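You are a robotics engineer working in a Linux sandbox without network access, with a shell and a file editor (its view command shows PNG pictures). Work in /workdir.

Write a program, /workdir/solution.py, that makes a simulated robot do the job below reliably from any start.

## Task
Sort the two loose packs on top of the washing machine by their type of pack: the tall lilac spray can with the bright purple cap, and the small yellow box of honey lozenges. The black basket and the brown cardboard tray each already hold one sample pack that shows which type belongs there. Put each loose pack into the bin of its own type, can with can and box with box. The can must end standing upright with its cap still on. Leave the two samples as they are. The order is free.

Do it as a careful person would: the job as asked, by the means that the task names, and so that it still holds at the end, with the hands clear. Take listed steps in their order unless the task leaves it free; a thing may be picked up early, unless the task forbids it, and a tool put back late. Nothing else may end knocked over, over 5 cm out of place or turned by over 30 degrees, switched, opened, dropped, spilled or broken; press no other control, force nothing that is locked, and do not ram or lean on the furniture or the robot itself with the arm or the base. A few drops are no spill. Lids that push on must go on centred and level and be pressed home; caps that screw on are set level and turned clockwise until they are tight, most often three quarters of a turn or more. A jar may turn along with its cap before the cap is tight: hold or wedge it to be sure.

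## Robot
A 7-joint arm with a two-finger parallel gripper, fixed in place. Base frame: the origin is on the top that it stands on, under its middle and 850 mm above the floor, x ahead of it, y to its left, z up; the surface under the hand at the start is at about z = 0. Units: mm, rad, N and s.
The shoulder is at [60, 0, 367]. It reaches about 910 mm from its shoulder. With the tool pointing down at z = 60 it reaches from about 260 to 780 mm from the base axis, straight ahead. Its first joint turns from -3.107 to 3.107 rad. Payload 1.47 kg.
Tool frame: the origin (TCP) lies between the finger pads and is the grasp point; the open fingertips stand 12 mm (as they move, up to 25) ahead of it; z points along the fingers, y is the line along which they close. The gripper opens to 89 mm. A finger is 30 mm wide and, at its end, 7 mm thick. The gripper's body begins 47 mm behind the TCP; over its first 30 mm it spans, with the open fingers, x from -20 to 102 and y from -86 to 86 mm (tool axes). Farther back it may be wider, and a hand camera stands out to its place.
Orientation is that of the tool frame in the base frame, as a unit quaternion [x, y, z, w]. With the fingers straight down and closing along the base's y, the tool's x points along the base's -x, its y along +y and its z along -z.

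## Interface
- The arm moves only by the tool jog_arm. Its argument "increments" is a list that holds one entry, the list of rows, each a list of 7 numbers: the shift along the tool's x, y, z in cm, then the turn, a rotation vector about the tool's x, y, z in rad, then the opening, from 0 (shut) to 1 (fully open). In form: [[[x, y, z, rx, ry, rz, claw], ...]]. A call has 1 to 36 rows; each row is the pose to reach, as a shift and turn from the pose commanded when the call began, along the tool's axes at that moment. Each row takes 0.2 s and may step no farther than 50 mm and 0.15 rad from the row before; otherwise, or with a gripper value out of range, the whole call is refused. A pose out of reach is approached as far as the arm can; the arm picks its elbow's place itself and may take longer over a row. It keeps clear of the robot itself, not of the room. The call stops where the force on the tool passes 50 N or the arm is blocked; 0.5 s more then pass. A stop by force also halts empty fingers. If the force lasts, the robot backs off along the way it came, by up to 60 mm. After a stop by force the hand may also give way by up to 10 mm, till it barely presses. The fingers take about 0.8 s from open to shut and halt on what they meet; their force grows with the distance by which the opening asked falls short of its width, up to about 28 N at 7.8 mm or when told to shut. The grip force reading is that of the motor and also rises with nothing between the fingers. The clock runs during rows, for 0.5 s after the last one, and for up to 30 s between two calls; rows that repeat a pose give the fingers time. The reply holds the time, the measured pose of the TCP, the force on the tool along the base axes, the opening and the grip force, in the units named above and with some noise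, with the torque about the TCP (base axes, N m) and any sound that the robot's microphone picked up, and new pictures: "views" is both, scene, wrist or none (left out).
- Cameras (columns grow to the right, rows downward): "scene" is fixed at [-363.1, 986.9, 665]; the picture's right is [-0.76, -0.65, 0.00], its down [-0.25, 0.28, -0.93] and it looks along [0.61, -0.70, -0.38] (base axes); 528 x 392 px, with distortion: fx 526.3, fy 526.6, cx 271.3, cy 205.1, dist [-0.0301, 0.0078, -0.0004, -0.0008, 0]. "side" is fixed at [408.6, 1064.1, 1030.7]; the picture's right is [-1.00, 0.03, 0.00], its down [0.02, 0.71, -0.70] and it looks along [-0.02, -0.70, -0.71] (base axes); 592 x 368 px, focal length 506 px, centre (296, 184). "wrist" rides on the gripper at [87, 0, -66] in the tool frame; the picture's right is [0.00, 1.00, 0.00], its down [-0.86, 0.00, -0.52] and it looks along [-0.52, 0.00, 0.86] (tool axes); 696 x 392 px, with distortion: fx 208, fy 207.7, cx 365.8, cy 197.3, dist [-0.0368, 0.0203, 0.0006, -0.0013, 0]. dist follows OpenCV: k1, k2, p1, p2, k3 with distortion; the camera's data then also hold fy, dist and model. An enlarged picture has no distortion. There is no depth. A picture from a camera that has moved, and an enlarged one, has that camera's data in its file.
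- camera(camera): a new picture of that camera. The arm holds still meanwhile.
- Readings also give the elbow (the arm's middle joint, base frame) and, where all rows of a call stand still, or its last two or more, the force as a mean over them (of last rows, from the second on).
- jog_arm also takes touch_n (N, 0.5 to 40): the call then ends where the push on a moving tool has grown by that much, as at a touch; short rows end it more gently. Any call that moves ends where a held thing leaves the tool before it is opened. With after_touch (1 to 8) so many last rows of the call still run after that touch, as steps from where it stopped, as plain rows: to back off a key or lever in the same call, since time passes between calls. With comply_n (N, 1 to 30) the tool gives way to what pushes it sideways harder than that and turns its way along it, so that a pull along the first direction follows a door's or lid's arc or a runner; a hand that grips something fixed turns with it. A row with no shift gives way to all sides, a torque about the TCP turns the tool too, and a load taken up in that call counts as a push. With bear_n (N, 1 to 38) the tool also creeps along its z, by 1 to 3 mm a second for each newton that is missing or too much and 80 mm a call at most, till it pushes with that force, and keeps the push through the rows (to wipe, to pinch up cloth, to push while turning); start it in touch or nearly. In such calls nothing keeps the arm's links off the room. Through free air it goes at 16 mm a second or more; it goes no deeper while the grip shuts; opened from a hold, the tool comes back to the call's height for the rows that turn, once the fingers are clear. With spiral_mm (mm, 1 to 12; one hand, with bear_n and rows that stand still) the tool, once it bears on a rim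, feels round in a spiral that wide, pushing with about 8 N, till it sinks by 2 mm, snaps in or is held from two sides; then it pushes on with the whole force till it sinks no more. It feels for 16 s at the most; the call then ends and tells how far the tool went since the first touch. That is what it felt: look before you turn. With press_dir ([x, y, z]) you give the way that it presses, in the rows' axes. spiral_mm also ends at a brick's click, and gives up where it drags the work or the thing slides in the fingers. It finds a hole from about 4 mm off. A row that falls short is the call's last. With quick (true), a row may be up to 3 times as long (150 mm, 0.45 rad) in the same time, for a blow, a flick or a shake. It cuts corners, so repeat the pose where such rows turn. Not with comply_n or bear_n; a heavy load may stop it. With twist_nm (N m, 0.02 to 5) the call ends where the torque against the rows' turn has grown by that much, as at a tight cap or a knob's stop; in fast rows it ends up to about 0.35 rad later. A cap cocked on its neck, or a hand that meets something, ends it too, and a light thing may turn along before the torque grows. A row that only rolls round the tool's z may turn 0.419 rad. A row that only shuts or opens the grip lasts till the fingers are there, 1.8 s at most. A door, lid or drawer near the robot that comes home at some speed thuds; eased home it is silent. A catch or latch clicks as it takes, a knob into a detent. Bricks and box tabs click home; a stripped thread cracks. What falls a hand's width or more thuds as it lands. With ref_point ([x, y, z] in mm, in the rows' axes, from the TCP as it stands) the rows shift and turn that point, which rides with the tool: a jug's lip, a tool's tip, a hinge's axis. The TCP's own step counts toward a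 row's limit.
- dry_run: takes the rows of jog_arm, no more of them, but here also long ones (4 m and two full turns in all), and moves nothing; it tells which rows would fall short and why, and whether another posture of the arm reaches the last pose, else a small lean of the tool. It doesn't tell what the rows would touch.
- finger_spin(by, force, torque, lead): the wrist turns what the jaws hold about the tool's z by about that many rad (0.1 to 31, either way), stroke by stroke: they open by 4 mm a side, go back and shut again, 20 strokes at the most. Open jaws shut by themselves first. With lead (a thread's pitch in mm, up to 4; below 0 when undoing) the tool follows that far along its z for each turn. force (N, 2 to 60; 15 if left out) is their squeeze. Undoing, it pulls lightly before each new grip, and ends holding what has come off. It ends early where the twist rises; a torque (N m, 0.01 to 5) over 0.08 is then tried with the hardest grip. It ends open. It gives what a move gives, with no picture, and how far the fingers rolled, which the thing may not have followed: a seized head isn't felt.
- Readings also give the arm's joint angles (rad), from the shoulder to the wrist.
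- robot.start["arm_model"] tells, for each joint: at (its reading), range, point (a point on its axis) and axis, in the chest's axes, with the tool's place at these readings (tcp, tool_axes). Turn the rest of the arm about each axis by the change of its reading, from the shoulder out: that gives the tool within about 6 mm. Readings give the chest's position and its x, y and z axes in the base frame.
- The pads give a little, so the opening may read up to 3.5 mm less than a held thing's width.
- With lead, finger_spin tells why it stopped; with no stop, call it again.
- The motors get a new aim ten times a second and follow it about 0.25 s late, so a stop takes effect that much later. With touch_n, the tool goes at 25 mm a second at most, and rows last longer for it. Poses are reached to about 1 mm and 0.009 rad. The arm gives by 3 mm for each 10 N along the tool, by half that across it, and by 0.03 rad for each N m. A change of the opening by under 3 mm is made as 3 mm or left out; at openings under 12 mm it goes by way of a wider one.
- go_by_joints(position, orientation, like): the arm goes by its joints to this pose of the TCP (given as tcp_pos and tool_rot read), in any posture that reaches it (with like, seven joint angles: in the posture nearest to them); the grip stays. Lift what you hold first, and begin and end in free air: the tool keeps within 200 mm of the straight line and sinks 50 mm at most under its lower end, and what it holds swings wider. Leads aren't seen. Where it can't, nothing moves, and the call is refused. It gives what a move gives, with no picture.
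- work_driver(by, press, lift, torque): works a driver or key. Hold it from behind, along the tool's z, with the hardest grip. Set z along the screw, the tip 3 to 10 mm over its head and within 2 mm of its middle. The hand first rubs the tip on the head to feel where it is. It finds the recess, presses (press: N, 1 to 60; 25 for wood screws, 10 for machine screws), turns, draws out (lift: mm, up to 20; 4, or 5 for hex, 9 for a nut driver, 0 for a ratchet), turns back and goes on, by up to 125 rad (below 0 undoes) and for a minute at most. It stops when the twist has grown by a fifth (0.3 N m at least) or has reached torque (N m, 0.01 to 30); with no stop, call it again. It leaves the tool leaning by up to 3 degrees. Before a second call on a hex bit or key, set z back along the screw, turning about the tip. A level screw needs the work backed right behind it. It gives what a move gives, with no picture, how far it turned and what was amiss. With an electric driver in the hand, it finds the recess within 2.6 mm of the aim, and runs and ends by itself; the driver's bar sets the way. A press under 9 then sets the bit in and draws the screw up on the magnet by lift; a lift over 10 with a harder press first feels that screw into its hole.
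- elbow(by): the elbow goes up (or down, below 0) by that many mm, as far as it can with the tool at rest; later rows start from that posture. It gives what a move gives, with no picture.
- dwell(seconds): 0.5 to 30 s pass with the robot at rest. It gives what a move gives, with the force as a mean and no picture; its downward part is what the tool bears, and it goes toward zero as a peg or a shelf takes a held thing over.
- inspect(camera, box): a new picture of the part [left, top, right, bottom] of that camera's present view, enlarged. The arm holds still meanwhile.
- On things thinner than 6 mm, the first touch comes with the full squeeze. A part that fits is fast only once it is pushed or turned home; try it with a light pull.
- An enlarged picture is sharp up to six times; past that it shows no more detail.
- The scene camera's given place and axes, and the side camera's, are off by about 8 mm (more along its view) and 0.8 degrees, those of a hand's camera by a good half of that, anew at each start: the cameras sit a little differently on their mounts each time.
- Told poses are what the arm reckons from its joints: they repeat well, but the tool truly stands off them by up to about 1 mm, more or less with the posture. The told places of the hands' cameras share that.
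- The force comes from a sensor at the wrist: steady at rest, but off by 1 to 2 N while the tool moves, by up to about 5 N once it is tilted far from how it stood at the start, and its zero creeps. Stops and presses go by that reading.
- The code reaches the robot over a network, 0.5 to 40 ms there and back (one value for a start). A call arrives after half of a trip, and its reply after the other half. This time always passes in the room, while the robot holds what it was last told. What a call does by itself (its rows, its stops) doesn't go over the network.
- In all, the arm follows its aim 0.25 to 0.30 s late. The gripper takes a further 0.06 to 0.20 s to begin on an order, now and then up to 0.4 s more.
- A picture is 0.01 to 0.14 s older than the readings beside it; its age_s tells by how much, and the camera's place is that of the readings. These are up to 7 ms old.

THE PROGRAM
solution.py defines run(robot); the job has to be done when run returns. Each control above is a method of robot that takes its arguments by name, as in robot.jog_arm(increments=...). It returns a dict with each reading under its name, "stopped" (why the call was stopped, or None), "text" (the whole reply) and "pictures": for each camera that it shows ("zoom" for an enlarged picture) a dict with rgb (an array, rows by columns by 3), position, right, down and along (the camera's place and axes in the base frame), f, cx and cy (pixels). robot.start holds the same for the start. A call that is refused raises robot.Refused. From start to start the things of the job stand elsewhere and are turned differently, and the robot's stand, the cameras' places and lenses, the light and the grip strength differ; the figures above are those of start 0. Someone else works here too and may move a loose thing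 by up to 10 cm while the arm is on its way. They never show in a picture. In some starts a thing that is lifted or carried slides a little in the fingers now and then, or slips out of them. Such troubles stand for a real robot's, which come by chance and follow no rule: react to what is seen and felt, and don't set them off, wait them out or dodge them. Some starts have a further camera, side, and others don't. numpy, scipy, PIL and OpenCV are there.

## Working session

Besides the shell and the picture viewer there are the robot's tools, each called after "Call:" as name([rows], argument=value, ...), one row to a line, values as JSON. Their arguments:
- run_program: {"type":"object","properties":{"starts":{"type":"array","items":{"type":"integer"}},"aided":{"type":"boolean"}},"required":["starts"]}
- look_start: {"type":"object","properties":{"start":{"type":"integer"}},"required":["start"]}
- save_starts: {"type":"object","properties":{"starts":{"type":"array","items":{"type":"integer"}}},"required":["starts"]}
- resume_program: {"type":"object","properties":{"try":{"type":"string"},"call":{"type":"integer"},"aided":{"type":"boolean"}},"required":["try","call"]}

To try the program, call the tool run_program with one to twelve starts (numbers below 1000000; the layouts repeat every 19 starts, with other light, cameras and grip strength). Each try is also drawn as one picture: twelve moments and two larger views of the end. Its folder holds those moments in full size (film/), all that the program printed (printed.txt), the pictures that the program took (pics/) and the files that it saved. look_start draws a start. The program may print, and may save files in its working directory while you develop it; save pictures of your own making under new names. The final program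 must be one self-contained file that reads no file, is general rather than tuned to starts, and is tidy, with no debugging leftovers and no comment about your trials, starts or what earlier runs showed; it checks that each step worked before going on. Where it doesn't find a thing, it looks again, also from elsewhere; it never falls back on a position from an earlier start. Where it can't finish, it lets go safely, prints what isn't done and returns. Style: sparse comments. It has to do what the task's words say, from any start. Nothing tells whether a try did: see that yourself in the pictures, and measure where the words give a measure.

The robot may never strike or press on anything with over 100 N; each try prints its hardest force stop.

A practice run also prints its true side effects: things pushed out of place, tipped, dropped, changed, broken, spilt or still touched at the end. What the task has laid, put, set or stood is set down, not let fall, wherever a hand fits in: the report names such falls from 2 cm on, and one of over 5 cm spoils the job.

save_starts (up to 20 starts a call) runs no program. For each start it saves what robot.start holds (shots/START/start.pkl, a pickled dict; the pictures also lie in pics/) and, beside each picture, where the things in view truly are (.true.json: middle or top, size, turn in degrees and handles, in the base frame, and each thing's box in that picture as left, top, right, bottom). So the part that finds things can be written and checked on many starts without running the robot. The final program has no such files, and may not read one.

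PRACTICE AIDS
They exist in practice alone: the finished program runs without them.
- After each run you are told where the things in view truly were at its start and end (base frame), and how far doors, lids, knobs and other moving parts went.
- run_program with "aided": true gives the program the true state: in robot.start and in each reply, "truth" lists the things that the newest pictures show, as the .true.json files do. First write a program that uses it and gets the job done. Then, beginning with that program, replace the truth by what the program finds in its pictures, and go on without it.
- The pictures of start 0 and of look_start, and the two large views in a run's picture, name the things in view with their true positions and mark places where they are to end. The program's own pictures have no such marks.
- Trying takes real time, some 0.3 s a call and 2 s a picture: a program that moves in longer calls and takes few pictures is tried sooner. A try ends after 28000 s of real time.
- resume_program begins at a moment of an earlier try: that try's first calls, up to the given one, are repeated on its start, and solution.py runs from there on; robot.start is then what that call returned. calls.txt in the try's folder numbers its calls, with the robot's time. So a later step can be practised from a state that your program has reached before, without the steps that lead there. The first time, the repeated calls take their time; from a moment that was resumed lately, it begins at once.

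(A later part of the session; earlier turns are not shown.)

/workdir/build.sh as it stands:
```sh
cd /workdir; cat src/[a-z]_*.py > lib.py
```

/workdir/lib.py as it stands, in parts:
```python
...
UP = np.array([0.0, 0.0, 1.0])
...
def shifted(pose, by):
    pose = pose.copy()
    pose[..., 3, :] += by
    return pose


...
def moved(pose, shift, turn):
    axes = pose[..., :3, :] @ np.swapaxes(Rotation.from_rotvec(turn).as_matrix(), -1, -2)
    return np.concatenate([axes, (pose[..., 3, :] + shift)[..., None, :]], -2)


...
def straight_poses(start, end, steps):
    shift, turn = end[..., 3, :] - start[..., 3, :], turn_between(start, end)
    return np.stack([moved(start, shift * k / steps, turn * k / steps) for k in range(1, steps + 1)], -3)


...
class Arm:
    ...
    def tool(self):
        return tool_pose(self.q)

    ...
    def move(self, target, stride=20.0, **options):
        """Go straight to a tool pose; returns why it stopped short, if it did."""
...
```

```bash
cd /workdir; cat src/a_arm.py; cat rp.py ul.py tr.sh; ls runs
```

```text
"""Sort the loose spray can and lozenge box into the bins that hold their samples.

Lengths are in mm. A pose is a 4 x 3 array whose rows are its x, y, z axes and its origin.
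"""
import itertools
from contextlib import suppress
from dataclasses import dataclass, field

import cv2
import numpy as np
from scipy.spatial import ConvexHull
from scipy.spatial.transform import Rotation

# ---------------------------------------------------------------- poses and kinematics

UP = np.array([0.0, 0.0, 1.0])
JOINT_OFFSETS = [(60, 367), (0, 0), (0, 293), (52.5, 0), (-77.5, 342.5), (0, 0), (-76, 97)]
FLANGE_TO_TCP = 149.8
JOINT_LOW = np.array([-3.054, -2.024, -3.054, -0.052, -3.054, -1.658, -3.054])
JOINT_HIGH = np.array([3.054, 2.059, 3.054, 3.159, 3.054, 3.106, 3.054])
FULL_OPENING = 88.8


def unit(v):
    return v / np.maximum(np.linalg.norm(v, axis=-1, keepdims=True), 1e-9)


def wrap(angle, period=2 * np.pi):
    return (angle + period / 2) % period - period / 2


def heading(angle):
    return np.stack([np.cos(angle), np.sin(angle), np.zeros_like(angle)], -1)


def yaw_of(pose):
    return np.arctan2(pose[..., 0, 1], pose[..., 0, 0])


def make_pose(x, z, origin):
    x, z, origin = np.broadcast_arrays(x, z, origin)
    return np.stack([x, np.cross(z, x), z, origin], -2).astype(float)


def level_pose(x, y, yaw, z=0.0):
    return make_pose(heading(np.asarray(yaw, float)), UP, np.stack(np.broadcast_arrays(x, y, z), -1))


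def to_world(points, pose):
    return points @ pose[..., :3, :] + pose[..., 3:, :]


def to_local(points, pose):
    return (points - pose[..., 3:, :]) @ np.swapaxes(pose[..., :3, :], -1, -2)


def compose(inner, outer):
    pose = inner @ outer[..., :3, :]
    pose[..., 3, :] += outer[..., 3, :]
    return pose


def invert(pose):
    axes = np.swapaxes(pose[..., :3, :], -1, -2)
    return np.concatenate([axes, -pose[..., 3:, :] @ axes], -2)


def shifted(pose, by):
    pose = pose.copy()
    pose[..., 3, :] += by
    return pose


def turn_between(a, b):
    return Rotation.from_matrix(np.swapaxes(b[..., :3, :], -1, -2) @ a[..., :3, :]).as_rotvec()


def moved(pose, shift, turn):
    axes = pose[..., :3, :] @ np.swapaxes(Rotation.from_rotvec(turn).as_matrix(), -1, -2)
    return np.concatenate([axes, (pose[..., 3, :] + shift)[..., None, :]], -2)


def link_poses(q):
    """Poses of the seven links for each row of joint angles; the last one is the tool's."""
    poses = np.empty((len(q), 7, 4, 3))
    cos, sin = np.cos(q), np.sin(q)
    x, y, z = np.eye(3)
    origin = np.zeros(3)
    for j, (dx, dz) in enumerate(JOINT_OFFSETS):
        origin = origin + dx * x + dz * z
        c, s = cos[:, j, None], sin[:, j, None]
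        if j % 2:
            x, z = c * x - s * z, s * x + c * z
        else:
            x, y = c * x + s * y, c * y - s * x
        for row, value in enumerate((x, y, z, origin)):
            poses[:, j, row] = value
    poses[:, 6, :2] *= -1
    poses[:, 6, 3] += FLANGE_TO_TCP * z
    return poses


def jacobian(links):
    axes = links[:, range(7), [2, 1, 2, 1, 2, 1, 2]]
    levers = (links[:, 6:, 3] - links[:, :, 3]) / 300
    return np.concatenate([np.cross(axes, levers), axes], -1)


def tool_pose(q):
    return link_poses(np.reshape(q, (-1, 7)))[:, 6].reshape(*np.shape(q)[:-1], 4, 3)


def joint_step(q, target, damping=1e-5):
    """The smallest joint motion towards a tool pose, which is how the arm follows rows, and the miss."""
    links = link_poses(q)
    tool, jac = links[:, 6], jacobian(links)
    turn = 0.5 * np.cross(tool[:, :3], target[..., :3, :]).sum(1)
    error = np.concatenate([(target[..., 3, :] - tool[:, 3]) / 300, turn], -1)
    gram = np.swapaxes(jac, 1, 2) @ jac + damping * np.eye(6)
    miss = np.abs(error).max(1) + ((tool[:, :3] * target[..., :3, :]).sum((1, 2)) < 1)
    return (jac @ np.linalg.solve(gram, error[..., None]))[..., 0], miss


def swivel_direction(q):
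    """The joint motion that leaves the tool at rest."""
    jac = jacobian(link_poses(q))
    return unit(np.stack([(-1) ** j * np.linalg.det(np.delete(jac, j, 1)) for j in range(7)], -1))


# ---------------------------------------------------------------- shapes for clearance


def chain(radius, *points, gap=None):
    balls = [(*points[0], radius)]
        count = int(np.ceil(np.linalg.norm(np.subtract(b, a)) / (gap or 1.1 * radius)))
        balls += [(*p, radius) for p in np.linspace(a, b, count + 1)[1:]]
    return balls


ARM_BALLS = [np.array(balls, float) for balls in (
    chain(50, (0, 0, 0)),
    chain(49, (0, 70, 0), (0, 70, 105), (0, 40, 135), (0, 0, 160)),
    chain(47, (0, 0, -90), (2, 12, -45), (12, 30, -22), (52, 34, 0), (52, 0, 0)),
    chain(46, (3, -69, -3), (-80, -67, 80), (-78, 10, 85), (-78, 0, 165)),
    chain(40, (0, -5, -135), (0, -45, -85), (0, -52, 0)),
    chain(45, (0, 8, 1), (-79, 0, 1), (-76, 0, 40)))]


def finger_reach(opening):
    return np.interp(opening, (24, 53, 89), (25, 22, 12))


def hand_balls(opening):
    tip = finger_reach(opening)
    knuckle = np.interp(opening, (0, 24, 53, 89), (53, 64, 76, 86))
    knuckle_z = np.interp(opening, (24, 53, 89), (-45, -53, -68))
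    balls = [(0, 0, -165, 42), (0, -48, -165, 15), (-42, 0, -96, 27), (92, 0, -76, 22), (58, 0, -103, 13)]
    for side in (-1, 1):
        pad = side * (opening / 2 + 5)
        balls += [(0, 16 * side, -122, 39), (0, 27 * side, -88, 33), (0, 37 * side, -64, 21),
                  (0, 12 * side, -64, 21), (0, side * (knuckle - 8), knuckle_z, 10),
                  (0, side * (knuckle + opening / 2) / 2, (knuckle_z + tip - 38) / 2, 13),
                  (0, pad + 5 * side, tip - 38, 14), (0, pad, tip - 20, 13),
                  (-9, pad, tip - 6, 7.5), (9, pad, tip - 6, 7.5)]
    return np.array(balls, float)


def solid(pose, half, z_range, corner=0.0, taper=0.0, wall=0.0, margin=0.0):
    """An upright prism with rounded corners; hollow if it has a wall thickness."""
    return (*pose[3, :2], *pose[0, :2], half[0] - corner, half[1] - corner, corner,
            *z_range, taper, wall / 2, margin)


def solid_gaps(points, radii, solids):
    """Smallest gap between each set of balls and each solid."""
    x, y, z = np.ascontiguousarray(np.moveaxis(points, -1, 0), np.float32)
    radii = np.asarray(radii, np.float32)
    gaps = np.empty((len(points), len(solids)), np.float32)
    for k, values in enumerate(solids):
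        cx, cy, cos, sin, hx, hy, corner, low, high, taper, wall, margin = map(float, values)
        u = np.abs((x - cx) * cos + (y - cy) * sin) - hx
        v = np.abs((y - cy) * cos - (x - cx) * sin) - hy
        side = box_distance(u, v) - corner
        if taper:
            side += taper * np.maximum(high - z, 0)
        if wall:
            side = np.abs(side + wall) - wall
        gaps[:, k] = (box_distance(side, np.maximum(z - high, low - z)) - radii).min(1) - margin
    return gaps


def box_distance(u, v):
    a, b = np.maximum(u, 0), np.maximum(v, 0)
    return np.sqrt(a * a + b * b) + np.minimum(np.maximum(u, v), 0)


def ball_gaps(a, radii_a, b, radii_b):
    square = (a * a).sum(-1)[:, :, None] + (b * b).sum(-1)[:, None] - 2 * a @ np.swapaxes(b, 1, 2)
    return (np.sqrt(np.maximum(square, 0)) - radii_a[:, None] - radii_b).min((1, 2))


PLATE = solid(level_pose(0, 32, 0), (141, 170), (0, 100))
MAST = solid(level_pose(-105, 160, 0), (33, 33), (0, 2000), 33)
COLUMN = solid(level_pose(60, 0, 0), (52, 52), (0, 370), 52)
TABLE = solid(level_pose(0, 0, 0), (3000, 3000), (-1000, 0))

# ---------------------------------------------------------------- motion planning

COMFORT = 25.0
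SOFT_LOW = JOINT_LOW + [0.12, 0.12, 0.12, 0.5, 0.12, 0.12, 0.06]
SOFT_HIGH = JOINT_HIGH - [0.12, 0.12, 0.12, 0.08, 0.12, 0.12, 0.06]
MM_PER_RAD_TO_LIMIT = np.array([100, 100, 100, 100, 100, 100, 150])
JOINT_WEIGHT = np.array([1.2, 1.2, 1.0, 1.0, 0.7, 0.7, 0.45])
NO_GRIP = level_pose(0, 0, 0)


class NoWay(Exception):
    def __str__(self):
        return "no clear motion was found"


@dataclass
class Space:
    """What the arm, with its present opening and load, has to keep clear of."""
    solids: list
    opening: float
    load: np.ndarray = None
    keep_level: bool = False
    arm_solids: list = field(default_factory=list)
    load_solids: list = field(default_factory=list)

    def __post_init__(self):
        self.balls = ARM_BALLS + [hand_balls(self.opening)]

    def hand_gaps(self, tool):
        hand = self.balls[6]
        return solid_gaps(to_world(hand[:, :3], tool), hand[:, 3], self.solids + [PLATE, COLUMN, TABLE])

    def gaps(self, q, grip=NO_GRIP):
        """Clearances in mm for joint angles of any shape; grips go with its first axis."""
        flat = q.reshape(-1, 7)
        links = link_poses(flat)
        points = [to_world(balls[:, :3], links[:, j]) for j, balls in enumerate(self.balls)]

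        def part(a, b):
            return np.concatenate(points[a:b], 1), np.concatenate([x[:, 3] for x in self.balls[a:b]])

        gaps = [solid_gaps(*part(1, 6), self.solids + self.arm_solids + [TABLE]) - 6,
                solid_gaps(*part(6, 7), self.solids + [TABLE]),
                solid_gaps(*part(1, 7), [MAST]) - 12,
                solid_gaps(*part(3, 7), [PLATE, COLUMN]) - 5,
                ball_gaps(*part(0, 2), *part(4, 7)) - 8,
                ball_gaps(*part(2, 4), *part(6, 7)) - 8,
                ball_gaps(*part(4, 5), points[6][:, 2:], self.balls[6][2:, 3]) - 5,
                np.minimum(flat - SOFT_LOW, SOFT_HIGH - flat) * MM_PER_RAD_TO_LIMIT]
        if self.load is not None:
            load = to_world(self.load[:, :3], compose(spread(grip, len(flat)), links[:, 6])), self.load[:, 3]
            gaps += [solid_gaps(*load, self.solids + self.load_solids + [PLATE, COLUMN, MAST]),
                     ball_gaps(*part(0, 5), *load) - 10]
        return np.column_stack(gaps).reshape(*q.shape[:-1], -1)

    def rate(self, paths, grips=NO_GRIP, leaving=False):
        """Cost of joint paths by how tight they are; when leaving, a gap may begin below zero."""
        gaps = self.gaps(paths, grips)
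        floor = np.minimum(gaps[:, :1] - 1.5, 0) if leaving else 0
        tight = tightness(gaps)
        travel = 300 * np.linalg.norm(np.diff(paths, axis=1) * JOINT_WEIGHT, axis=-1)
        risk = 3 * (tight[:, 1:] * travel).sum(1) + 600 * tight.max(1)
        return np.where((gaps > floor).all((1, 2)), risk + travel.sum(1), np.inf)


def spread(grips, count):
    grips = grips.reshape(-1, 4, 3)
    return grips.repeat(count // len(grips), 0)


def tightness(gaps):
    return (np.maximum(1 - gaps / COMFORT, 0) ** 2 + 2 * np.maximum(1 - gaps / 10, 0) ** 2).sum(-1)


def joint_distance(a, b):
    return 300 * np.linalg.norm((a - b) * JOINT_WEIGHT, axis=-1)


def solve_postures(targets, near, rng):
    """One posture for each tool pose, from random guesses about the given one, and which are valid."""
    q = near + rng.normal(size=(len(targets), 7)) * rng.choice([0.3, 0.8, 1.6], (len(targets), 1))
    for damping in np.geomspace(0.05, 1e-4, 16):
        q[:, ::2] = wrap(q[:, ::2])
        q[:, 1::2] = np.clip(q, SOFT_LOW + 0.1, SOFT_HIGH - 0.1)[:, 1::2]
        step, miss = joint_step(q, targets, damping)
        q += step / np.maximum(np.abs(step).max(1, keepdims=True) / 0.7, 1)
    return q, (miss < 0.004) & (q > SOFT_LOW).all(1) & (q < SOFT_HIGH).all(1)


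def track(q, poses):
    """Joint paths that the arm takes through rows of tool poses, and how far it can follow them."""
    path, sound = [q], [np.ones(len(q), bool)]
    for target in np.swapaxes(poses, 0, 1):
        for _ in range(2):
            step, miss = joint_step(q, target)
            q = q + np.clip(step, -0.5, 0.5)
        sound.append(sound[-1] & (miss < 0.02) & (np.abs(q - path[-1]).max(1) < 0.3))
        path.append(q)
    return np.stack(path, 1), np.stack(sound, 1)


def straight_poses(start, end, steps):
    shift, turn = end[..., 3, :] - start[..., 3, :], turn_between(start, end)
    return np.stack([moved(start, shift * k / steps, turn * k / steps) for k in range(1, steps + 1)], -3)


def slide(space, q, targets, grips=NO_GRIP, steps=7, leaving=False):
    """Where straight moves of the tool end, and their cost."""
    paths, sound = track(q, straight_poses(tool_pose(q), targets, steps))
    return paths[:, -1], np.where(sound[:, -1], space.rate(paths, grips, leaving), np.inf)


def connect(space, starts, goals, grips, rng, knots=14, rounds=16):
    """Bend joint paths away from everything near; returns them finely divided, with their costs."""
    n, inner = len(goals), np.arange(knots)
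    starts = np.broadcast_to(starts, goals.shape)
    share = np.linspace(0, 1, knots + 2)[:, None]
    bulge = rng.normal(size=(n, 1, 7)) * rng.choice([0.0, 0.25, 0.5], (n, 1, 1))
    paths = starts[:, None] + share * (goals - starts)[:, None] + np.sin(np.pi * share) * bulge
    ends = tool_pose(paths[:, [0, -1]])[:, :, 3]
    line = (ends[:, :1] + share[1:-1] * (ends[:, 1:] - ends[:, :1]))[:, :, None]

    def lean(tool):
        held = compose(spread(grips, tool.size // 12), tool.reshape(-1, 4, 3))
        return held[:, 2, :2].reshape(*tool.shape[:-2], 2) * space.keep_level

    for limit in np.geomspace(0.35, 0.04, rounds):
        probes = paths[:, 1:-1, None] + 0.01 * np.eye(8, 7, -1)
        tool = tool_pose(probes)
        gaps = space.gaps(probes, grips)
        active = gaps[:, :, :1] < 40
        strain = np.concatenate([active * (40 - gaps) / 28, 2.5 * lean(tool),
                                 (tool[..., 3, :] - line) / (700 if space.load is None else 300)], -1)
        slope = (strain[:, :, 1:] - strain[:, :, :1]) / 0.01
        swivel = swivel_direction(((paths[:, 1:] + paths[:, :-1]) / 2).reshape(-1, 7)).reshape(n, -1, 7, 1)
        metric = (knots + 1) * (np.diag(JOINT_WEIGHT ** 2) + 3 * swivel * np.swapaxes(swivel, 2, 3))
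        pull = (metric @ np.diff(paths, axis=1)[..., None])[..., 0]
        gradient = (slope @ strain[:, :, 0, :, None])[..., 0] + pull[:, :-1] - pull[:, 1:]
        hessian = np.zeros((n, knots, knots, 7, 7))
        hessian[:, inner, inner] = (slope @ np.swapaxes(slope, 2, 3) + metric[:, 1:] + metric[:, :-1]
                                    + 0.4 / limit * np.eye(7))
        hessian[:, inner[1:], inner[:-1]] = hessian[:, inner[:-1], inner[1:]] = -metric[:, 1:-1]
        hessian = np.swapaxes(hessian, 2, 3).reshape(n, 7 * knots, 7 * knots)
        step = np.linalg.solve(hessian, gradient.reshape(n, -1, 1))
        step /= np.maximum(np.abs(step).max(1, keepdims=True) / limit, 1)
        paths[:, 1:-1] -= step.reshape(n, knots, 7)

    paths = divide(paths, 5)
    level = np.linalg.norm(lean(tool_pose(paths)), axis=-1).max(1) < 0.4
    return paths, np.where(level, space.rate(paths, grips, leaving=True), np.inf)


def divide(paths, parts):
    share = np.arange(parts)[:, None] / parts
    fine = paths[:, :-1, None] + share * np.diff(paths, axis=1)[:, :, None]
    return np.concatenate([fine.reshape(len(paths), -1, 7), paths[:, -1:]], 1)


def shortlist(cost, postures, count, repeat_cost=250):
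    """The cheapest entries, passing over those whose postures are much like an earlier one's."""
    cost, chosen = cost.copy(), []
    while len(chosen) < count and np.isfinite(cost).any():
        chosen.append(np.argmin(cost))
        cost += repeat_cost * (np.abs(postures - postures[chosen[-1]]).max(1) < 0.7)
        cost[chosen[-1]] = np.inf
    if not chosen:
        raise NoWay
    return np.array(chosen)
# replay the logged looks of an unaided run through the present Scene
from ul import *
import os,time
np.set_printoptions(suppress=True,precision=2,linewidth=190)
def replay(run,upto=999,noside=False,keep=()):
    L=load(run);sc=Scene(L[0]['pictures']['scene'],np.random.default_rng(0));out=[]
    for i,e in enumerate(L[:upto]):
        if e['held'] and not sc.held:sc.take(e['held'],e['before'][e['held']])
        if sc.held and not e['held']:
            if sc.held in e['before']:sc.put(tool_pose(L[i-1]['q']) if 0 else compose(invert(L[i-1]['poses'][sc.held]),e['before'][sc.held]))
            else:sc.forget(sc.held)
        before=dict(sc.poses)
        V=sc.update({k:v for k,v in e['pictures'].items() if not(noside and k=='side')},e['q'],e['width'])
        ch=['%s%.0f'%(n,np.linalg.norm(sc.poses[n][3]-before[n][3])) if n in before else '+'+n for n in SHAPES if n in sc.poses and i and (n not in before or np.linalg.norm(sc.poses[n][3]-before[n][3])>5)]
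        g=''
        if sc.held:
            p=sc.poses[sc.held];g='%s %s rot %.2f | was %s'%(sc.held,p[3].round(1),np.linalg.norm(turn_between(g0,p)) if L[i-1]['held'] else np.linalg.norm(turn_between(g0:=e['before'][sc.held],p)),e['poses'][sc.held][3].round(0))
        if ch or sc.missed or (g and not os.environ.get('Q')):print(i,e['tag'],*ch,*(['MISSED',*sc.missed] if sc.missed else []),g,flush=True)
        if i in keep:out.append((i,V,sc.world))
    return sc,out
if __name__=='__main__':
    for r in sys.argv[1:]:
        for d in sorted(glob.glob('runs/'+r)):
            if os.path.exists(d+'/ulog.pkl'):print('==',d);replay(d[5:],noside=bool(os.environ.get('NOSIDE')))
from vis import *
import pickle,glob,sys
def load(run):
    L=pickle.load(open(glob.glob(f'runs/{run}')[0]+'/ulog.pkl','rb'))
    for e in L:
        for p in e['pictures'].values():p['rgb']=cv2.imdecode(p['rgb'],1)
    return L
def view(e,cam):
    v=View(cam,e['pictures'][cam]);sc=Scene(e['pictures']['scene'],None);sc.poses=e['poses'];sc.told_tool=tool_pose(e['q']);sc.aim([v]);v.add_robot(e['q'],e['width'])
    for n,p in e['world'].items():v.add_thing(n,p)
    return v
if __name__=='__main__':
    ims=[]
    for a in sys.argv[1:]:
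        run,i,cams=a.split(':');e=load(run)[int(i)]
        ims+=[overlay(view(e,c),e['world'],1,f"{run[-3:]} {i} {e['tag']}") for k,c in(('c','scene'),('s','side'),('w','wrist')) if k in cams and c in e['pictures']]
    cv2.imwrite('m1.png',dev.grid(ims,3,500,330) if len(ims)>4 else dev.grid(ims,2,600,360))
# brief trace
for r in "$@"; do for d in runs/$r; do echo "== $d"; grep -v -E "^look [0-9]+ (travel|pick|place|touch_down) tcp \[[^]]*\] w [0-9.]+ missed unsighted( [a-z ]*)?(grip.*)?$" $d/trace.txt | grep -v -E "^  jog .*\] $" | cut -c1-${W:-170}; done; done
003_start1
004_start1
005_start1
006_start1
007_start1
008_start1
009_start0
009_start10
009_start11
009_start13
009_start16
009_start8
010_start0
010_start11
010_start13
010_start16
010_start18
010_start22
010_start26
010_start28
011_start0
011_start1
012_start41
012_start42
012_start43
012_start44
012_start45
012_start46
012_start47
012_start48
013_start45
013_start46
013_start48
014_start49
014_start50
014_start51
014_start52
014_start53
014_start54
```

```bash
cd /workdir; W=150 bash tr.sh 014_start51 | head -70; W=150 bash tr.sh 014_start54 | head -50
```

```text
== runs/014_start51
look 0 _i tcp [ 107. -465.  302.] w 88.8 missed unsighted taps 
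look 1 survey tcp [ 122. -182.  449.] w 88.8 sample can6 taps7 missed unsighted 
plan box basket 11s cost 5313 (973 2556)
!! injected drop ['place', 'travel', 'follow']
look 7 recover tcp [ 171. -289.  273.] w 20.0 +box missed unsighted 
plan box basket 10s cost 5478 (1064 3529)
  jog t 169.3 [ 375.3 -296.1   64.2] aim [ 374.4 -296.9   49.9] w 23.5 9.1 f [0.4, 0.0, 0.6] stopped in row 16: the force on the tool changed by as mu
plan can tray 13s cost 1637 (245 182)
!! injected drop ['place', 'travel', 'follow']
look 22 recover tcp [ 256. -119.  236.] w 54.8 missed can unsighted grip [-25.8  -1.4  10.6] [ 0.98 -0.01 -0.18]
plan can tray 6s cost 388 (0 172)
!! the arm fell short ['place', 'travel', 'follow']
look 23 recover tcp [357. -60. 218.] w 56.8 tray27 missed can unsighted tray grip [-25.7  -1.4  10.6] [ 0.98 -0.01 -0.18]
plan can tray 8s cost 532 (0 352)
look 24 travel tcp [371. -40. 204.] w 55.5 sample can7 missed can unsighted tray grip [-25.4  -1.4  10.6] [ 0.98 -0.01 -0.18]
  jog t 253.7 [369.  -34.5 206.7] aim [370.  -34.2 208.1] w 55.2 27.5 f [-2.3, 0.9, 0.0] stopped in row 3: the force on the tool changed by as much a
!! stopped in row 3: the force on the tool changed by as much as was asked; the commanded pose now lies on the row's line, as far along as the tool go
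look 25 recover tcp [369. -34. 207.] w 55.2 missed can unsighted tray grip [-25.4  -1.4  10.6] [ 0.98 -0.01 -0.18]
plan can tray 7s cost 528 (0 345)
look 26 travel tcp [369. -34. 208.] w 55.2 missed can unsighted tray grip [-25.4  -1.4  10.6] [ 0.98 -0.01 -0.18]
  jog t 268.6 [368.7 -31.1 205.1] aim [369.3 -30.6 176.1] w 54.8 27.8 f [-1.6, -0.2, 0.0] stopped in row 3: the force on the tool changed by as much a
!! stopped in row 3: the force on the tool changed by as much as was asked; the commanded pose now lies on the row's line, as far along as the tool go
look 27 recover tcp [369. -31. 205.] w 54.8 missed can unsighted tray grip [-25.4  -1.4  10.6] [ 0.98 -0.01 -0.18]
plan can tray 4s cost 534 (0 370)
look 28 travel tcp [368. -31. 209.] w 54.8 can34 missed can unsighted tray grip [ 5.1 -2.6 -3.3] [ 0.99  0.   -0.15]
!! the pack has slid in the fingers ['place', 'travel', 'check_unchanged']
look 29 recover tcp [368. -31. 209.] w 54.8 can10 missed can unsighted tray grip [13.7 -3.1 -7.7] [ 0.99  0.01 -0.13]
plan can tray 7s cost 1034 (0 705)
!! the arm fell short ['place', 'travel', 'follow']
look 30 recover tcp [346. -20. 206.] w 54.5 can34 missed can unsighted tray grip [-20.6  -3.7  -4.2] [ 0.99  0.02 -0.12]
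plan can tray 6s cost 764 (0 615)
!! the arm fell short ['place', 'travel', 'follow']
look 31 recover tcp [371. -37. 193.] w 54.5 can14 missed can unsighted tray grip [-7.1 -3.8 -5. ] [ 0.99  0.02 -0.13]
plan can tray 4s cost 795 (0 630)
look 32 travel tcp [375. -36. 187.] w 54.0 can12 missed can unsighted tray grip [ 4.4 -3.8 -6.6] [ 0.99  0.02 -0.13]
  jog t 310.7 [374.  -33.8 183.9] aim [369.5 -33.  176.4] w 54.0 27.6 f [0.2, 0.7, 0.1] stopped in row 2: the force on the tool changed by as much a
!! stopped in row 2: the force on the tool changed by as much as was asked; the commanded pose now lies on the row's line, as far along as the tool go
look 33 recover tcp [374. -34. 184.] w 54.0 can20 missed can unsighted tray grip [24.5 -3.9 -9.8] [ 0.99  0.02 -0.14]
plan can tray 5s cost 1506 (0 1167)
look 34 travel tcp [370. -21. 156.] w 54.0 missed can unsighted tray grip [24.4 -3.9 -9.6] [ 0.99  0.02 -0.14]
look 35 place tcp [369. -23. 123.] w 54.0 missed can unsighted tray grip [24.3 -3.9 -9.5] [ 0.99  0.02 -0.14]
look 36 touch_down tcp [369. -23.  88.] w 54.0 missed can unsighted grip [24.3 -3.9 -9.4] [ 0.99  0.02 -0.14]
  jog t 345.4 [369.1 -22.7  77.8] aim [368.5 -22.8  71.4] w 53.5 26.3 f [-0.5, -0.1, 1.4] stopped in row 11: the force on the tool changed by as much 
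look 37 touch_down tcp [369. -23.  78.] w 53.5 missed can unsighted grip [24.3 -3.9 -9.4] [ 0.99  0.02 -0.14]
look 38 place tcp [316. -98.  90.] w 82.5 missed can unsighted can 
look 39 survey tcp [ 158. -313.  336.] w 82.5 missed can unsighted can 
look 40 survey tcp [ 251. -242.  307.] w 82.5 missed can unsighted can 
look 41 survey tcp [ 279. -408.  339.] w 82.5 missed can unsighted can 
look 42 survey tcp [ 153. -424.  346.] w 82.5 missed can unsighted can 
look 43 survey tcp [  84. -398.  312.] w 82.5 missed can unsighted can 
look 44 survey tcp [ 164. -131.  405.] w 82.5 missed can unsighted can 
look 45 survey tcp [ 152. -380.  404.] w 82.5 missed can unsighted can 
look 46 survey tcp [ 298. -473.  308.] w 82.5 missed can unsighted can 
look 47 survey tcp [  68. -288.  349.] w 82.5 missed can unsighted can 
== runs/014_start54
look 0 _i tcp [347. 269. 240.] w 88.9 missed unsighted taps 
look 1 survey tcp [375. 459. 352.] w 88.9 +taps missed unsighted 
plan box basket 16s cost 9211 (3847 3804)
plan can tray 17s cost 733 (195 132)
plan box basket 15s cost 6131 (3428 1572)
!! injected drop ['place', 'travel', 'follow']
look 6 recover tcp [406. 364. 236.] w 56.7 can6 missed can unsighted grip [-22.8   0.3  13.2] [ 0.98 -0.   -0.19]
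plan can tray 8s cost 236 (0 141)
look 7 travel tcp [519. 331. 206.] w 56.7 tray23 missed can unsighted grip [-22.9   0.4  13.3] [ 0.98 -0.   -0.19]
!! the tray is not where it was ['place', 'travel', 'check_unchanged']
look 8 recover tcp [519. 331. 206.] w 56.7 missed can unsighted grip [-23.    0.4  13.3] [ 0.98 -0.   -0.19]
plan can tray 7s cost 163 (0 135)
look 9 travel tcp [540. 316. 206.] w 56.7 missed can unsighted grip [-23.1   0.4  13.4] [ 0.98 -0.   -0.19]
look 10 place tcp [541. 317. 174.] w 56.7 missed can unsighted grip [-23.2   0.4  13.6] [ 0.98 -0.   -0.19]
look 11 touch_down tcp [540. 317. 139.] w 56.7 missed can unsighted grip [-23.2   0.3  13.6] [ 0.98 -0.   -0.19]
look 12 touch_down tcp [540. 317. 122.] w 56.7 missed can unsighted grip [-23.2   0.3  13.7] [ 0.98 -0.   -0.19]
!! the pack has not reached the floor ['place', 'touch_down']
look 13 recover tcp [540. 317. 122.] w 56.7 missed can unsighted grip [-23.2   0.3  13.7] [ 0.98 -0.   -0.19]
plan can tray 8s cost 268 (0 150)
look 14 travel tcp [554. 336. 207.] w 56.4 missed can unsighted grip [-23.3   0.3  13.8] [ 0.98 -0.   -0.19]
look 15 place tcp [554. 336. 174.] w 56.4 missed can unsighted grip [-23.3   0.3  13.8] [ 0.98 -0.   -0.19]
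look 16 touch_down tcp [554. 335. 139.] w 56.4 missed can unsighted grip [-23.3   0.3  13.8] [ 0.98 -0.   -0.19]
look 17 touch_down tcp [554. 335. 122.] w 56.4 can49 missed unsighted grip [-72.5   0.2  10.1] [ 0.99 -0.03 -0.16]
!! the pack has not reached the floor ['place', 'touch_down']
look 18 recover tcp [554. 335. 122.] w 56.4 missed unsighted grip [-72.5   0.5   7.9] [ 0.99 -0.03 -0.14]
plan can tray 6s cost 305 (0 176)
!! the pack has not reached the floor ['place', 'touch_down']
look 23 recover tcp [554. 318. 170.] w 55.9 missed unsighted grip [-72.9   2.8   6.2] [ 0.99 -0.06 -0.11]
plan can tray 6s cost 344 (0 152)
!! the pack has not reached the floor ['place', 'touch_down']
look 29 recover tcp [560. 325. 169.] w 55.9 missed unsighted grip [-73.3   4.3   5.5] [ 0.99 -0.07 -0.09]
plan can tray 4s cost 327 (0 182)
!! the pack has not reached the floor ['place', 'touch_down']
look 34 recover tcp [557. 321. 169.] w 55.6 missed unsighted grip [-72.2   4.9   7.1] [ 0.99 -0.09 -0.11]
plan can tray 8s cost 361 (0 153)
!! the pack has not reached the floor ['place', 'touch_down']
look 39 recover tcp [562. 329. 170.] w 55.1 missed unsighted grip [-72.7   5.3   6.7] [ 0.99 -0.08 -0.1 ]
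plan can tray 4s cost 312 (0 175)
!! the pack has not reached the floor ['place', 'touch_down']
look 44 recover tcp [562. 328. 171.] w 54.9 missed unsighted grip [-73.8   5.7   6.5] [ 0.99 -0.08 -0.1 ]
plan can tray 4s cost 333 (0 190)
!! the pack has not reached the floor ['place', 'touch_down']
look 49 recover tcp [551. 317. 169.] w 54.9 missed unsighted grip [-73.1   5.2   7.2] [ 0.99 -0.09 -0.11]
plan can tray 4s cost 359 (0 192)
!! the pack has not reached the floor ['place', 'touch_down']
look 54 recover tcp [554. 318. 170.] w 54.3 missed unsighted grip [-72.9   5.2   8.6] [ 0.99 -0.08 -0.12]
plan can tray 5s cost 388 (0 210)
!! the pack has not reached the floor ['place', 'touch_down']
look 59 recover tcp [551. 315. 170.] w 54.1 missed unsighted grip [-73.2   4.9   9.8] [ 0.99 -0.08 -0.13]
```

```bash
cd /workdir; grep -E "look" runs/013_start46/trace.txt | cut -c1-170 | head -40; echo; grep -E "look" runs/014_start49/trace.txt | cut -c1-170 | head -24; cat runs/013_start46/jogs.txt | cut -c1-170 | sed -n 1,200p | awk 'NR>30 && NR<75'
```

```text
look 0 run tcp [308. -87. 220.] w 88.8 missed unsighted can 
look 1 survey tcp [ 113. -192.  427.] w 88.8 tray21 missed unsighted can 
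look 2 survey tcp [  50. -334.  400.] w 88.8 missed unsighted 
look 3 travel tcp [ 106. -247.  360.] w 49.9 missed unsighted 
look 4 travel tcp [ 167. -231.  272.] w 49.9 missed unsighted 
look 5 travel tcp [ 159. -271.  155.] w 49.9 missed unsighted 
look 6 pick tcp [ 159. -263.  105.] w 49.9 missed unsighted 
look 7 pick tcp [ 157. -257.   61.] w 49.9 missed unsighted 
look 8 pick tcp [ 157. -257.  106.] w 23.5 missed unsighted grip [-0.1 -0.2 25.1] [ 0.14 -0.   -0.99]
look 9 travel tcp [ 254. -321.  224.] w 23.5 box12 missed unsighted grip [-2.1 -0.  36.6] [ 0.1  -0.   -0.99]
look 10 travel tcp [ 344. -288.  210.] w 23.5 missed unsighted grip [-2.3  0.6 35.3] [ 0.1  0.  -1. ]
look 11 place tcp [ 347. -285.   95.] w 23.5 missed unsighted grip [-2.6  0.4 36.3] [ 0.1  -0.   -0.99]
look 12 place tcp [ 348. -288.  168.] w 35.3 missed unsighted 
look 13 travel tcp [ 250. -262.  184.] w 88.8 missed unsighted 
look 14 travel tcp [ 126. -273.  199.] w 88.8 missed unsighted 
look 15 pick tcp [  97. -235.  182.] w 88.8 missed unsighted 
look 16 pick tcp [  70. -204.  168.] w 88.8 missed unsighted 
look 17 pick tcp [  70. -203.  213.] w 53.5 missed unsighted grip [-40.6   0.6  18.2] [ 0.94 -0.   -0.33]
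look 18 travel tcp [ 227. -131.  249.] w 53.5 missed unsighted grip [-40.8   0.3  20.2] [ 0.94 -0.   -0.33]
look 19 travel tcp [327. -57. 225.] w 53.5 can8 missed unsighted grip [-39.   -0.2  28.4] [ 0.91  0.   -0.42]
look 20 place tcp [327. -63. 197.] w 53.5 can9 missed unsighted grip [-35.3  -0.2  36.7] [ 0.87 -0.   -0.5 ]
look 21 touch_down tcp [328. -68. 175.] w 53.5 can17 missed unsighted grip [-41.   -0.1  20.5] [ 0.94 -0.01 -0.34]
look 22 recover tcp [328. -68. 175.] w 53.5 missed unsighted grip [-41.   -0.1  20. ] [ 0.94 -0.01 -0.34]
look 23 travel tcp [327. -94. 227.] w 53.3 can12 missed unsighted grip [-37.8  -0.7  31.8] [ 0.89 -0.   -0.46]
look 24 recover tcp [327. -94. 227.] w 53.3 can6 missed unsighted grip [-40.3  -0.9  26.1] [ 0.92 -0.   -0.4 ]
look 25 travel tcp [327. -65. 230.] w 53.3 can7 missed unsighted grip [-37.9  -0.8  32.6] [ 0.89 -0.   -0.46]
look 26 place tcp [327. -69. 197.] w 53.3 can7 missed unsighted grip [-40.4  -0.7  26.2] [ 0.92 -0.   -0.39]
look 27 touch_down tcp [327. -66. 176.] w 53.3 can23 missed unsighted grip [-30.9  -0.8  47.1] [ 0.81 -0.01 -0.58]
look 28 recover tcp [327. -66. 176.] w 53.3 missed unsighted grip [-32.7  -0.6  44.1] [ 0.83 -0.01 -0.56]
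look 29 travel tcp [ 327. -120.  234.] w 53.3 basket19 can13 box25 sample box11 missed unsighted sample box box basket grip [-41.5   0.2  34.1] [ 0.89 -0.01 -0.46]
look 30 recover tcp [ 327. -120.  234.] w 53.3 missed unsighted sample box box basket grip [-42.6   0.3  31.3] [ 0.9  -0.01 -0.43]
look 31 travel tcp [ 328. -104.  234.] w 53.3 missed unsighted sample box box basket grip [-44.7  -0.3  27.7] [ 0.92 -0.01 -0.39]
look 32 place tcp [ 327. -102.  201.] w 53.3 missed unsighted sample box box basket grip [-44.5  -0.6  28.3] [ 0.92 -0.   -0.39]
look 33 touch_down tcp [ 327. -102.  180.] w 53.3 can25 missed unsighted sample box box basket grip [-32.7  -0.5  50.3] [ 0.8  -0.01 -0.6 ]
look 34 recover tcp [ 327. -102.  180.] w 53.3 missed unsighted sample box box basket grip [-32.8  -0.4  50.5] [ 0.8  -0.01 -0.6 ]
look 35 travel tcp [ 326. -123.  239.] w 53.3 can13 missed unsighted sample box box basket grip [-38.9  -0.1  39.3] [ 0.86 -0.01 -0.51]
look 36 recover tcp [ 326. -123.  239.] w 53.3 missed unsighted sample box box basket grip [-39.7  -0.3  36.3] [ 0.87 -0.01 -0.48]
look 37 travel tcp [ 326. -105.  235.] w 53.3 can6 missed unsighted sample box box basket grip [-44.3  -0.5  33. ] [ 0.91 -0.   -0.42]
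look 38 place tcp [ 326. -103.  203.] w 53.3 missed unsighted sample box box basket grip [-47.2  -0.6  29.2] [ 0.94 -0.   -0.34]
look 39 touch_down tcp [ 327. -104.  183.] w 53.3 can19 missed unsighted sample box box basket grip [-39.1  -0.8  46.5] [ 0.85 -0.   -0.53]

look 0 _i tcp [337. 328. 300.] w 88.7 missed unsighted 
look 1 survey tcp [325. 176. 428.] w 88.7 missed unsighted 
look 2 travel tcp [162. 129. 449.] w 50.0 missed unsighted 
look 3 travel tcp [205.  85. 226.] w 50.0 missed unsighted 
look 4 travel tcp [210. 157. 160.] w 50.0 missed unsighted 
look 5 pick tcp [202. 157. 110.] w 50.0 missed unsighted 
look 6 pick tcp [193. 158.  66.] w 50.0 missed unsighted 
look 7 pick tcp [192. 158. 207.] w 23.6 box28 missed unsighted grip [-7.1  0.8 58.7] [ 0.13 -0.03 -0.99]
look 8 recover tcp [192. 158. 207.] w 23.6 missed unsighted grip [-7.1  1.  59. ] [ 0.13 -0.04 -0.99]
look 9 recover tcp [217. 196. 209.] w 19.9 +box missed unsighted 
look 10 travel tcp [219. 172. 161.] w 50.0 missed unsighted 
look 11 pick tcp [219. 172. 111.] w 50.0 missed unsighted 
look 12 pick tcp [219. 172.  66.] w 50.0 missed unsighted 
look 13 pick tcp [222. 198. 166.] w 23.9 missed unsighted grip [-0.2  0.2 30.1] [-0.  0. -1.]
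look 14 travel tcp [359. 255. 232.] w 23.6 missed unsighted grip [-0.4 -0.8 34.4] [ 0.  0. -1.]
look 15 travel tcp [401. 174. 223.] w 23.6 missed unsighted grip [-0.8 -1.7 35.1] [ 0.  0. -1.]
look 16 place tcp [401. 176.  95.] w 23.6 missed unsighted grip [-0.3 -1.9 34.5] [ 0.  0. -1.]
look 17 touch_down tcp [404. 177.  74.] w 23.6 missed unsighted grip [-0.7 -2.1 34.8] [ 0.01  0.   -1.  ]
look 18 place tcp [404. 177. 165.] w 35.1 missed unsighted 
look 19 travel tcp [383. 330. 214.] w 88.7 missed unsighted 
look 20 pick tcp [347. 355. 190.] w 88.7 missed unsighted 
look 21 pick tcp [314. 379. 170.] w 88.7 missed unsighted 
look 22 pick tcp [314. 379. 214.] w 54.7 can13 missed unsighted grip [-51.5  -0.6  21.8] [ 0.93  0.03 -0.37]
look 23 recover tcp [314. 379. 214.] w 54.7 missed unsighted grip [-51.5  -0.9  21.9] [ 0.93  0.03 -0.36]cat: runs/013_start46/jogs.txt: No such file or directory
```

```bash
cd /workdir; grep -n -E "^(1[89]|2[0-4]) " runs/014_start51/jogs.txt | cut -c1-190; echo; grep -n -E "^([4-7]) " runs/014_start54/jogs.txt | cut -c1-190; echo; grep -l -E "missed (box|can).*grip" runs/*/trace.txt; grep -h -E "missed (box|can).*grip" runs/01[0-3]*/trace.txt runs/014_start{49,50,52,53}/trace.txt | cut -c1-160 | head
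```

```text
43:18 ['move', 'go', 'pick'] t208.2 n7 [  35. -255.  162.] w88.8 f[-0.2, -0.2, 0.0]  
44:19 ['move', 'go', 'pick'] t214.1 n6 [  42. -212.  154.] w88.8 f[-0.1, -0.2, 0.0]  
45:20 ['set_opening', 'pick', 'step'] t219.1 n2 [  42. -213.  154.] w53.5 f[0.2, -0.4, 0.0]  
46:20 ['move', 'go', 'pick'] t220.8 n6 [  42. -213.  214.] w53.5 f[-0.2, 0.1, -3.7]  
47:22 ['follow', 'travel', 'place'] t239.8 n8 [357. -60. 218.] w56.8 f[2.3, 6.3, 25.6]  
48:23 ['follow', 'travel', 'place'] t248.4 n5 [371. -40. 204.] w55.5 f[-2.2, 1.5, 15.9]  
49:24 ['move', 'go', 'place'] t253.7 n3 [369. -34. 207.] w55.2 f[-2.3, 0.9, 0.0] stopped in row 3: the force on the tool changed by as much as was asked; the commanded pose now lies on the r

12:4 ['set_opening', 'pick', 'step'] t81.5 n2 [332. 360. 154.] w53.6 f[-1.7, 0.9, 3.5]  
13:4 ['move', 'go', 'pick'] t82.8 n4 [331. 359. 199.] w53.6 f[-1.8, 0.7, -0.1]  
14:6 ['follow', 'travel', 'place'] t99.3 n7 [519. 331. 206.] w56.7 f[-2.0, 0.6, 2.8]  

runs/014_start50/trace.txt
runs/014_start51/trace.txt
runs/014_start54/trace.txt
look 39 place tcp [515.  69. 100.] w 23.6 missed box unsighted grip [ 1.9  0.2 30.8] [ 1.   -0.   -0.01]
look 40 touch_down tcp [515.  67.  78.] w 23.6 missed box unsighted grip [ 1.   0.1 31.7] [ 1.   -0.   -0.01]
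```

```bash
cd /workdir; export OMP_NUM_THREADS=1 OPENBLAS_NUM_THREADS=1; bash build.sh; python ul.py 014_start51:22:csw 014_start54:6:csw
```

```text
(no output)
```

View /workdir/m1.png

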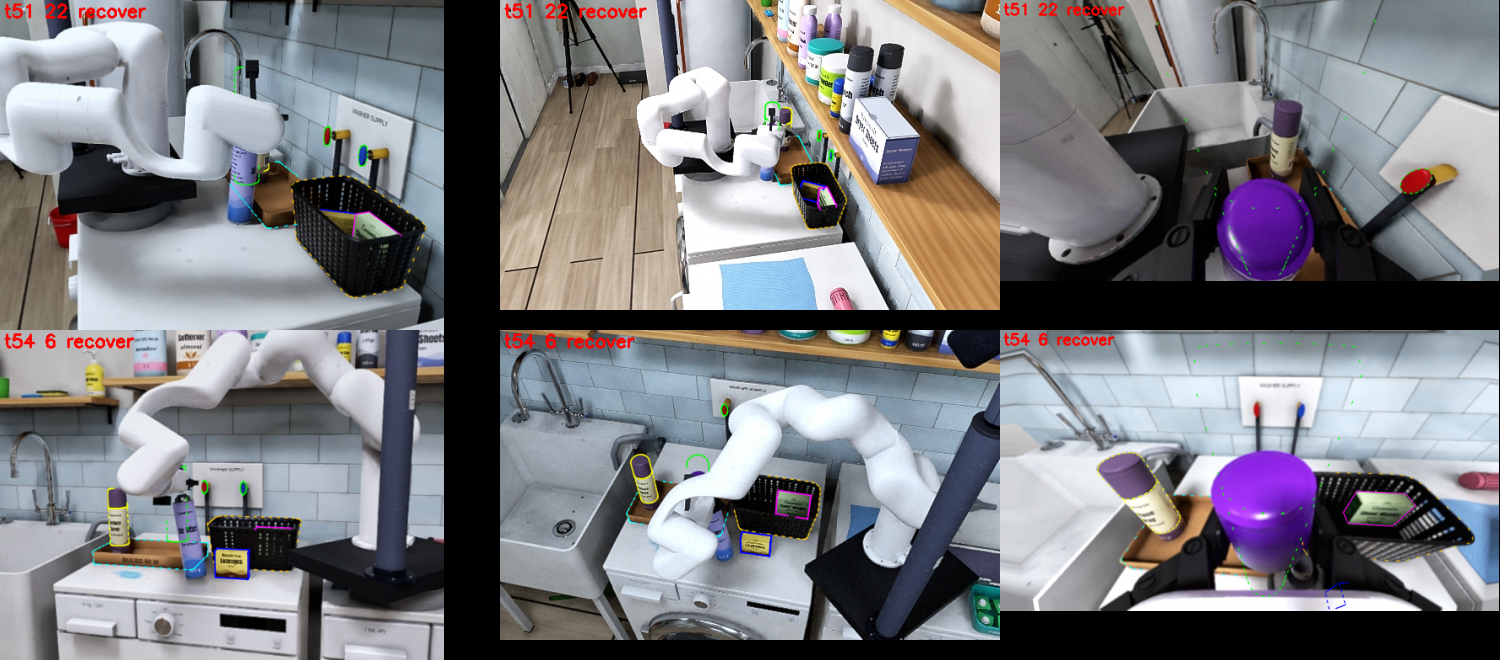

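```bash
cd /workdir; grep -n -E "t ?=? ?2(1[0-9]|2[0-9])" runs/014_start51/calls.txt | head -20; sed -n 1,3p runs/014_start51/calls.txt | cut -c1-200; awk '{print}' runs/014_start51/calls.txt | cut -c1-80 | sed -n 108,125p
```

```text
1 7.4 s jog_arm
2 8.3 s go_by_joints
3 9.1 s go_by_joints
108 161.2 s camera
109 161.2 s camera
110 161.2 s camera
111 165.5 s jog_arm
112 169.3 s jog_arm
113 169.3 s camera
114 169.4 s camera
115 169.4 s camera
116 173.7 s jog_arm
117 176.2 s jog_arm
118 176.2 s camera
119 176.2 s camera
120 176.2 s camera
121 189.3 s jog_arm
122 192.7 s jog_arm
123 194.1 s jog_arm
124 195.0 s go_by_joints
125 195.0 s camera
```

```bash
cd /workdir; sed -n 126,160p runs/014_start51/calls.txt | tr '\n' ';'; cat exp2.py | head -40
```

```text
126 195.1 s camera;127 195.1 s camera;128 200.8 s jog_arm;129 201.7 s go_by_joints;130 202.4 s jog_arm;131 202.4 s camera;132 202.4 s camera;133 202.4 s camera;134 208.2 s jog_arm;135 208.2 s camera;136 208.2 s camera;137 208.2 s camera;138 214.1 s jog_arm;139 214.1 s camera;140 214.1 s camera;141 214.1 s camera;142 219.1 s jog_arm;143 220.8 s jog_arm;144 220.9 s camera;145 220.9 s camera;146 220.9 s camera;147 227.0 s jog_arm;148 228.1 s jog_arm;149 229.1 s dwell;150 230.5 s jog_arm;151 230.5 s camera;152 230.5 s camera;153 230.5 s camera;154 239.8 s jog_arm;155 239.8 s camera;156 239.8 s camera;157 239.8 s camera;158 248.4 s jog_arm;159 249.3 s go_by_joints;160 249.3 s camera;
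def run(robot):
    import pickle
    LOG=[];S={'r':robot.start}
    def go(T):
        A=link_poses(np.array([S['r']['joint angles']]))[0,6];d=A[:3]@(T[3]-A[3]);w=A[:3]@turn_between(A,T)
        n=int(max(3,np.linalg.norm(d)/30,np.linalg.norm(w)/.12))+1
        S['r']=r=robot.jog_arm(increments=[[[*map(float,d*k/n/10),*map(float,w*k/n),1.0] for k in range(1,n+1)]],views='wrist');print(r['tcp_pos'],r['stopped'])
        LOG.append(r['pictures']['wrist']);LOG.append(robot.inspect(camera='wrist',box=[215,40,515,260])['pictures']['zoom'])
    X=np.array([1.,0,0])
    go(pitched(-X,np.array(1.57),np.array([430,-90,300.])))
    go(pitched(-X,np.array(1.57),np.array([400,-100,200.])))
    go(pitched(-X,np.array(1.25),np.array([380,-100,200.])))
    go(pitched(-X,np.array(1.57),np.array([420,-50,320.])))
    go(pitched(-X,np.array(1.57),np.array([660,-80,290.])))
    for cam,b in(('scene',[215,190,345,280]),('scene',[80,170,240,320]),('side',[180,50,310,220]),('side',[180,190,310,368])):
        LOG.append(robot.inspect(camera=cam,box=b)['pictures']['zoom'])
    pickle.dump(LOG,open('log.pkl','wb'))
```

```bash
cd /workdir; cat > exp3.py <<'E'
def run(robot):
    a=Arm(robot);a.opening=45
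    def p(t,r):print(t,a.reading['time'],a.tool[3].round(1),a.reading['force'],a.width,(r or '')[:40])
    p('start',None)
    p('lat',a.move(shifted(a.tool,np.array([80,0,0.])),18,touch_n=3))
    p('yaw',a.move(moved(a.tool,np.array([20,0,20.]),-0.6*UP),18,touch_n=3))
    p('yawb',a.move(moved(a.tool,np.array([-20,0,-20.]),0.6*UP),18,touch_n=2))
    p('down',a.move(shifted(a.tool,np.array([0,0,-56.])),18,touch_n=3))
    p('slant',a.move(shifted(a.tool,np.array([-80,0,-10.])),18,touch_n=3))
    p('up',a.move(shifted(a.tool,np.array([0,0,30.])),18))
    T=a.tool;P=straight_poses(T,shifted(T,np.array([90,0,0.])),6)
    sh=(P[:,3]-T[3])@T[:3].T/10
    a.reading=robot.jog_arm(increments=[[[*map(float,s),0,0,0,(45 if k<2 else 60)/88.8] for k,s in enumerate(sh)]],views='none',touch_n=3);p('slip',a.reading['stopped']);print(a.reading['text'])
E
cat lib.py exp3.py > solution.py
```

```text
(no output)
```

Call:
resume_program(try="014_start51", call=146)

```text
start 51: the program ran to its end; ended at 238 s after 7 calls; force stops 0; side effects: none; picture: runs/015_start51/film.png
truly, at the start (base frame, mm): lozenge box middle [91.0, -300.0, 35.0], turned 12.0 degrees; air freshener can middle [45.0, -207.0, 106.0], turned 86.0 degrees; bulb tray top [356.0, -40.0, 3.0], turned -90.0 degrees; air freshener can cap middle [45.0, -207.0, 220.0], turned 86.0 degrees; stain stick middle [320.0, -567.0, 580.0], turned -98.0 degrees; handkerchief middle [122.0, -671.0, 1.0], its own corners [[-13.0, -547.0, 1.0], [-29.0, -768.0, 1.0], [250.0, -789.0, 1.0], [266.0, -569.0, 1.0]], 100% lying open; stain powder tub middle [354.0, -470.0, 586.0], turned -88.0 degrees; toiletry basket middle [376.0, -340.0, 59.0], turned -90.0 degrees; stain powder tub middle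 [352.0, -346.0, 586.0], turned -91.0 degrees; face mask box middle [401.0, -390.0, 49.0], turned -90.0 degrees; stain stick cap middle [320.0, -567.0, 620.0], turned -98.0 degrees; stain powder tub cap middle [354.0, -470.0, 637.0], turned -88.0 degrees; spray starch can middle [329.0, -633.0, 624.0], turned -92.0 degrees; stain stick middle [414.0, -568.0, 580.0], turned -98.0 degrees; washer cold valve middle [454.0, -250.0, 170.0], turned to 90.0 degrees (shut 0.0, open 90.0); stain powder tub cap middle [352.0, -346.0, 637.0], turned -91.0 degrees
truly, at the end (base frame, mm): lozenge box middle [377.0, -297.0, 39.0], turned 146.0 degrees; air freshener can middle [115.0, -206.0, 106.0], turned 90.0 degrees; bulb tray top [356.0, -40.0, 3.0], turned -90.0 degrees; air freshener can cap middle [115.0, -206.0, 220.0], turned 90.0 degrees; toiletry basket middle [376.0, -340.0, 59.0], turned -90.0 degrees; washer cold valve middle [454.0, -250.0, 170.0], turned to 90.0 degrees (shut 0.0, open 90.0); bulb tray middle [356.0, -40.0, 18.0], turned -90.0 degrees; washing machine program dial middle [-124.0, -175.0, -73.0], turned to 0.0 degrees (shut 0.0, open 315.0); washer hot valve middle [454.0, -110.0, 170.0], turned to 90.0 degrees (shut 0.0, open 90.0); disinfectant can cap middle [356.0, 60.0, 179.0], turned -90.0 degrees; face mask box middle [401.0, -390.0, 49.0], turned -90.0 degrees; washing machine soap drawer middle [-33.0, 6.0, -80.0], slid to 0.0 (shut 0.0, open 200.0); disinfectant can middle [356.0, 60.0, 87.0], turned -90.0 degrees
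truly, parts that move: washer cold valve turns from 0 (shut) to 90 (open) degrees: 90 at the start, 90 to 90 on the way, 90 at the end; washer hot valve turns from 0 (shut) to 90 (open) degrees: 90 at the start, 90 to 90 on the way, 90 at the end; washing machine program dial turns from 0 (shut) to 315 (open) degrees: 0 at the start, 0 to 0 on the way, 0 at the end; tumble dryer water tank slides from 0 (shut) to 200 (open) mm: 0 at the start, 0 to 0 on the way, 0 at the end; washing machine soap drawer slides from 0 (shut) to 200 (open) mm: 0 at the start, 0 to 0 on the way, 0 at the end
start 220.9 [  41.6 -212.4  213.7] [-0.2, -0.1, -3.9] 53.5 
lat 224.7 [ 121.7 -211.9  214.5] [-0.2, 0.6, -3.3] 53.5 
yaw 227.0 [ 141.6 -212.4  235.1] [-0.2, 0.0, -3.5] 53.5 
yawb 229.3 [ 121.2 -212.5  214.9] [0.1, 0.0, -3.4] 53.5 
down 232.1 [ 121.7 -211.8  158.3] [-0.2, 0.1, -3.4] 53.5 
slant 234.6 [  83.9 -212.2  154.4] [-0.3, 0.3, -0.8] 53.5 stopped in row 3: the force on the tool 
up 235.5 [  83.5 -211.6  183.5] [-0.2, 0.1, -3.6] 53.5 
slip 237.6 [ 113.9 -212.   184.3] [-0.1, -0.1, -0.1] 59.5 stopped in row 3: the force on the tool 
time: 237.6
tcp_pos: [114.0, -211.5, 184.1]
tool_rot: [0.58, 0.5, 0.489, -0.418]
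force: [-0.1, -0.1, -0.1]
moment: [0.04, -0.01, 0.01]
grip_width: 59.5
grasp_force: 0.1
joint angles: [0.393, -1.628, -1.831, 1.995, -0.49, 2.08, -1.925]
elbow: [-190.0, -158.9, 337.2]
joints allow a turn about the tool's z of: [5.934, -1.396]
chest position: [0.2, -0.1, 367.1]
chest axes: [[1.0, 0.0, 0.0], [0.0, 1.0, 0.0], [0.0, 0.0, 1.0]]
stopped in row 3: the force on the tool changed by as much as was asked; the commanded pose now lies on the row's line, as far along as the tool got
```

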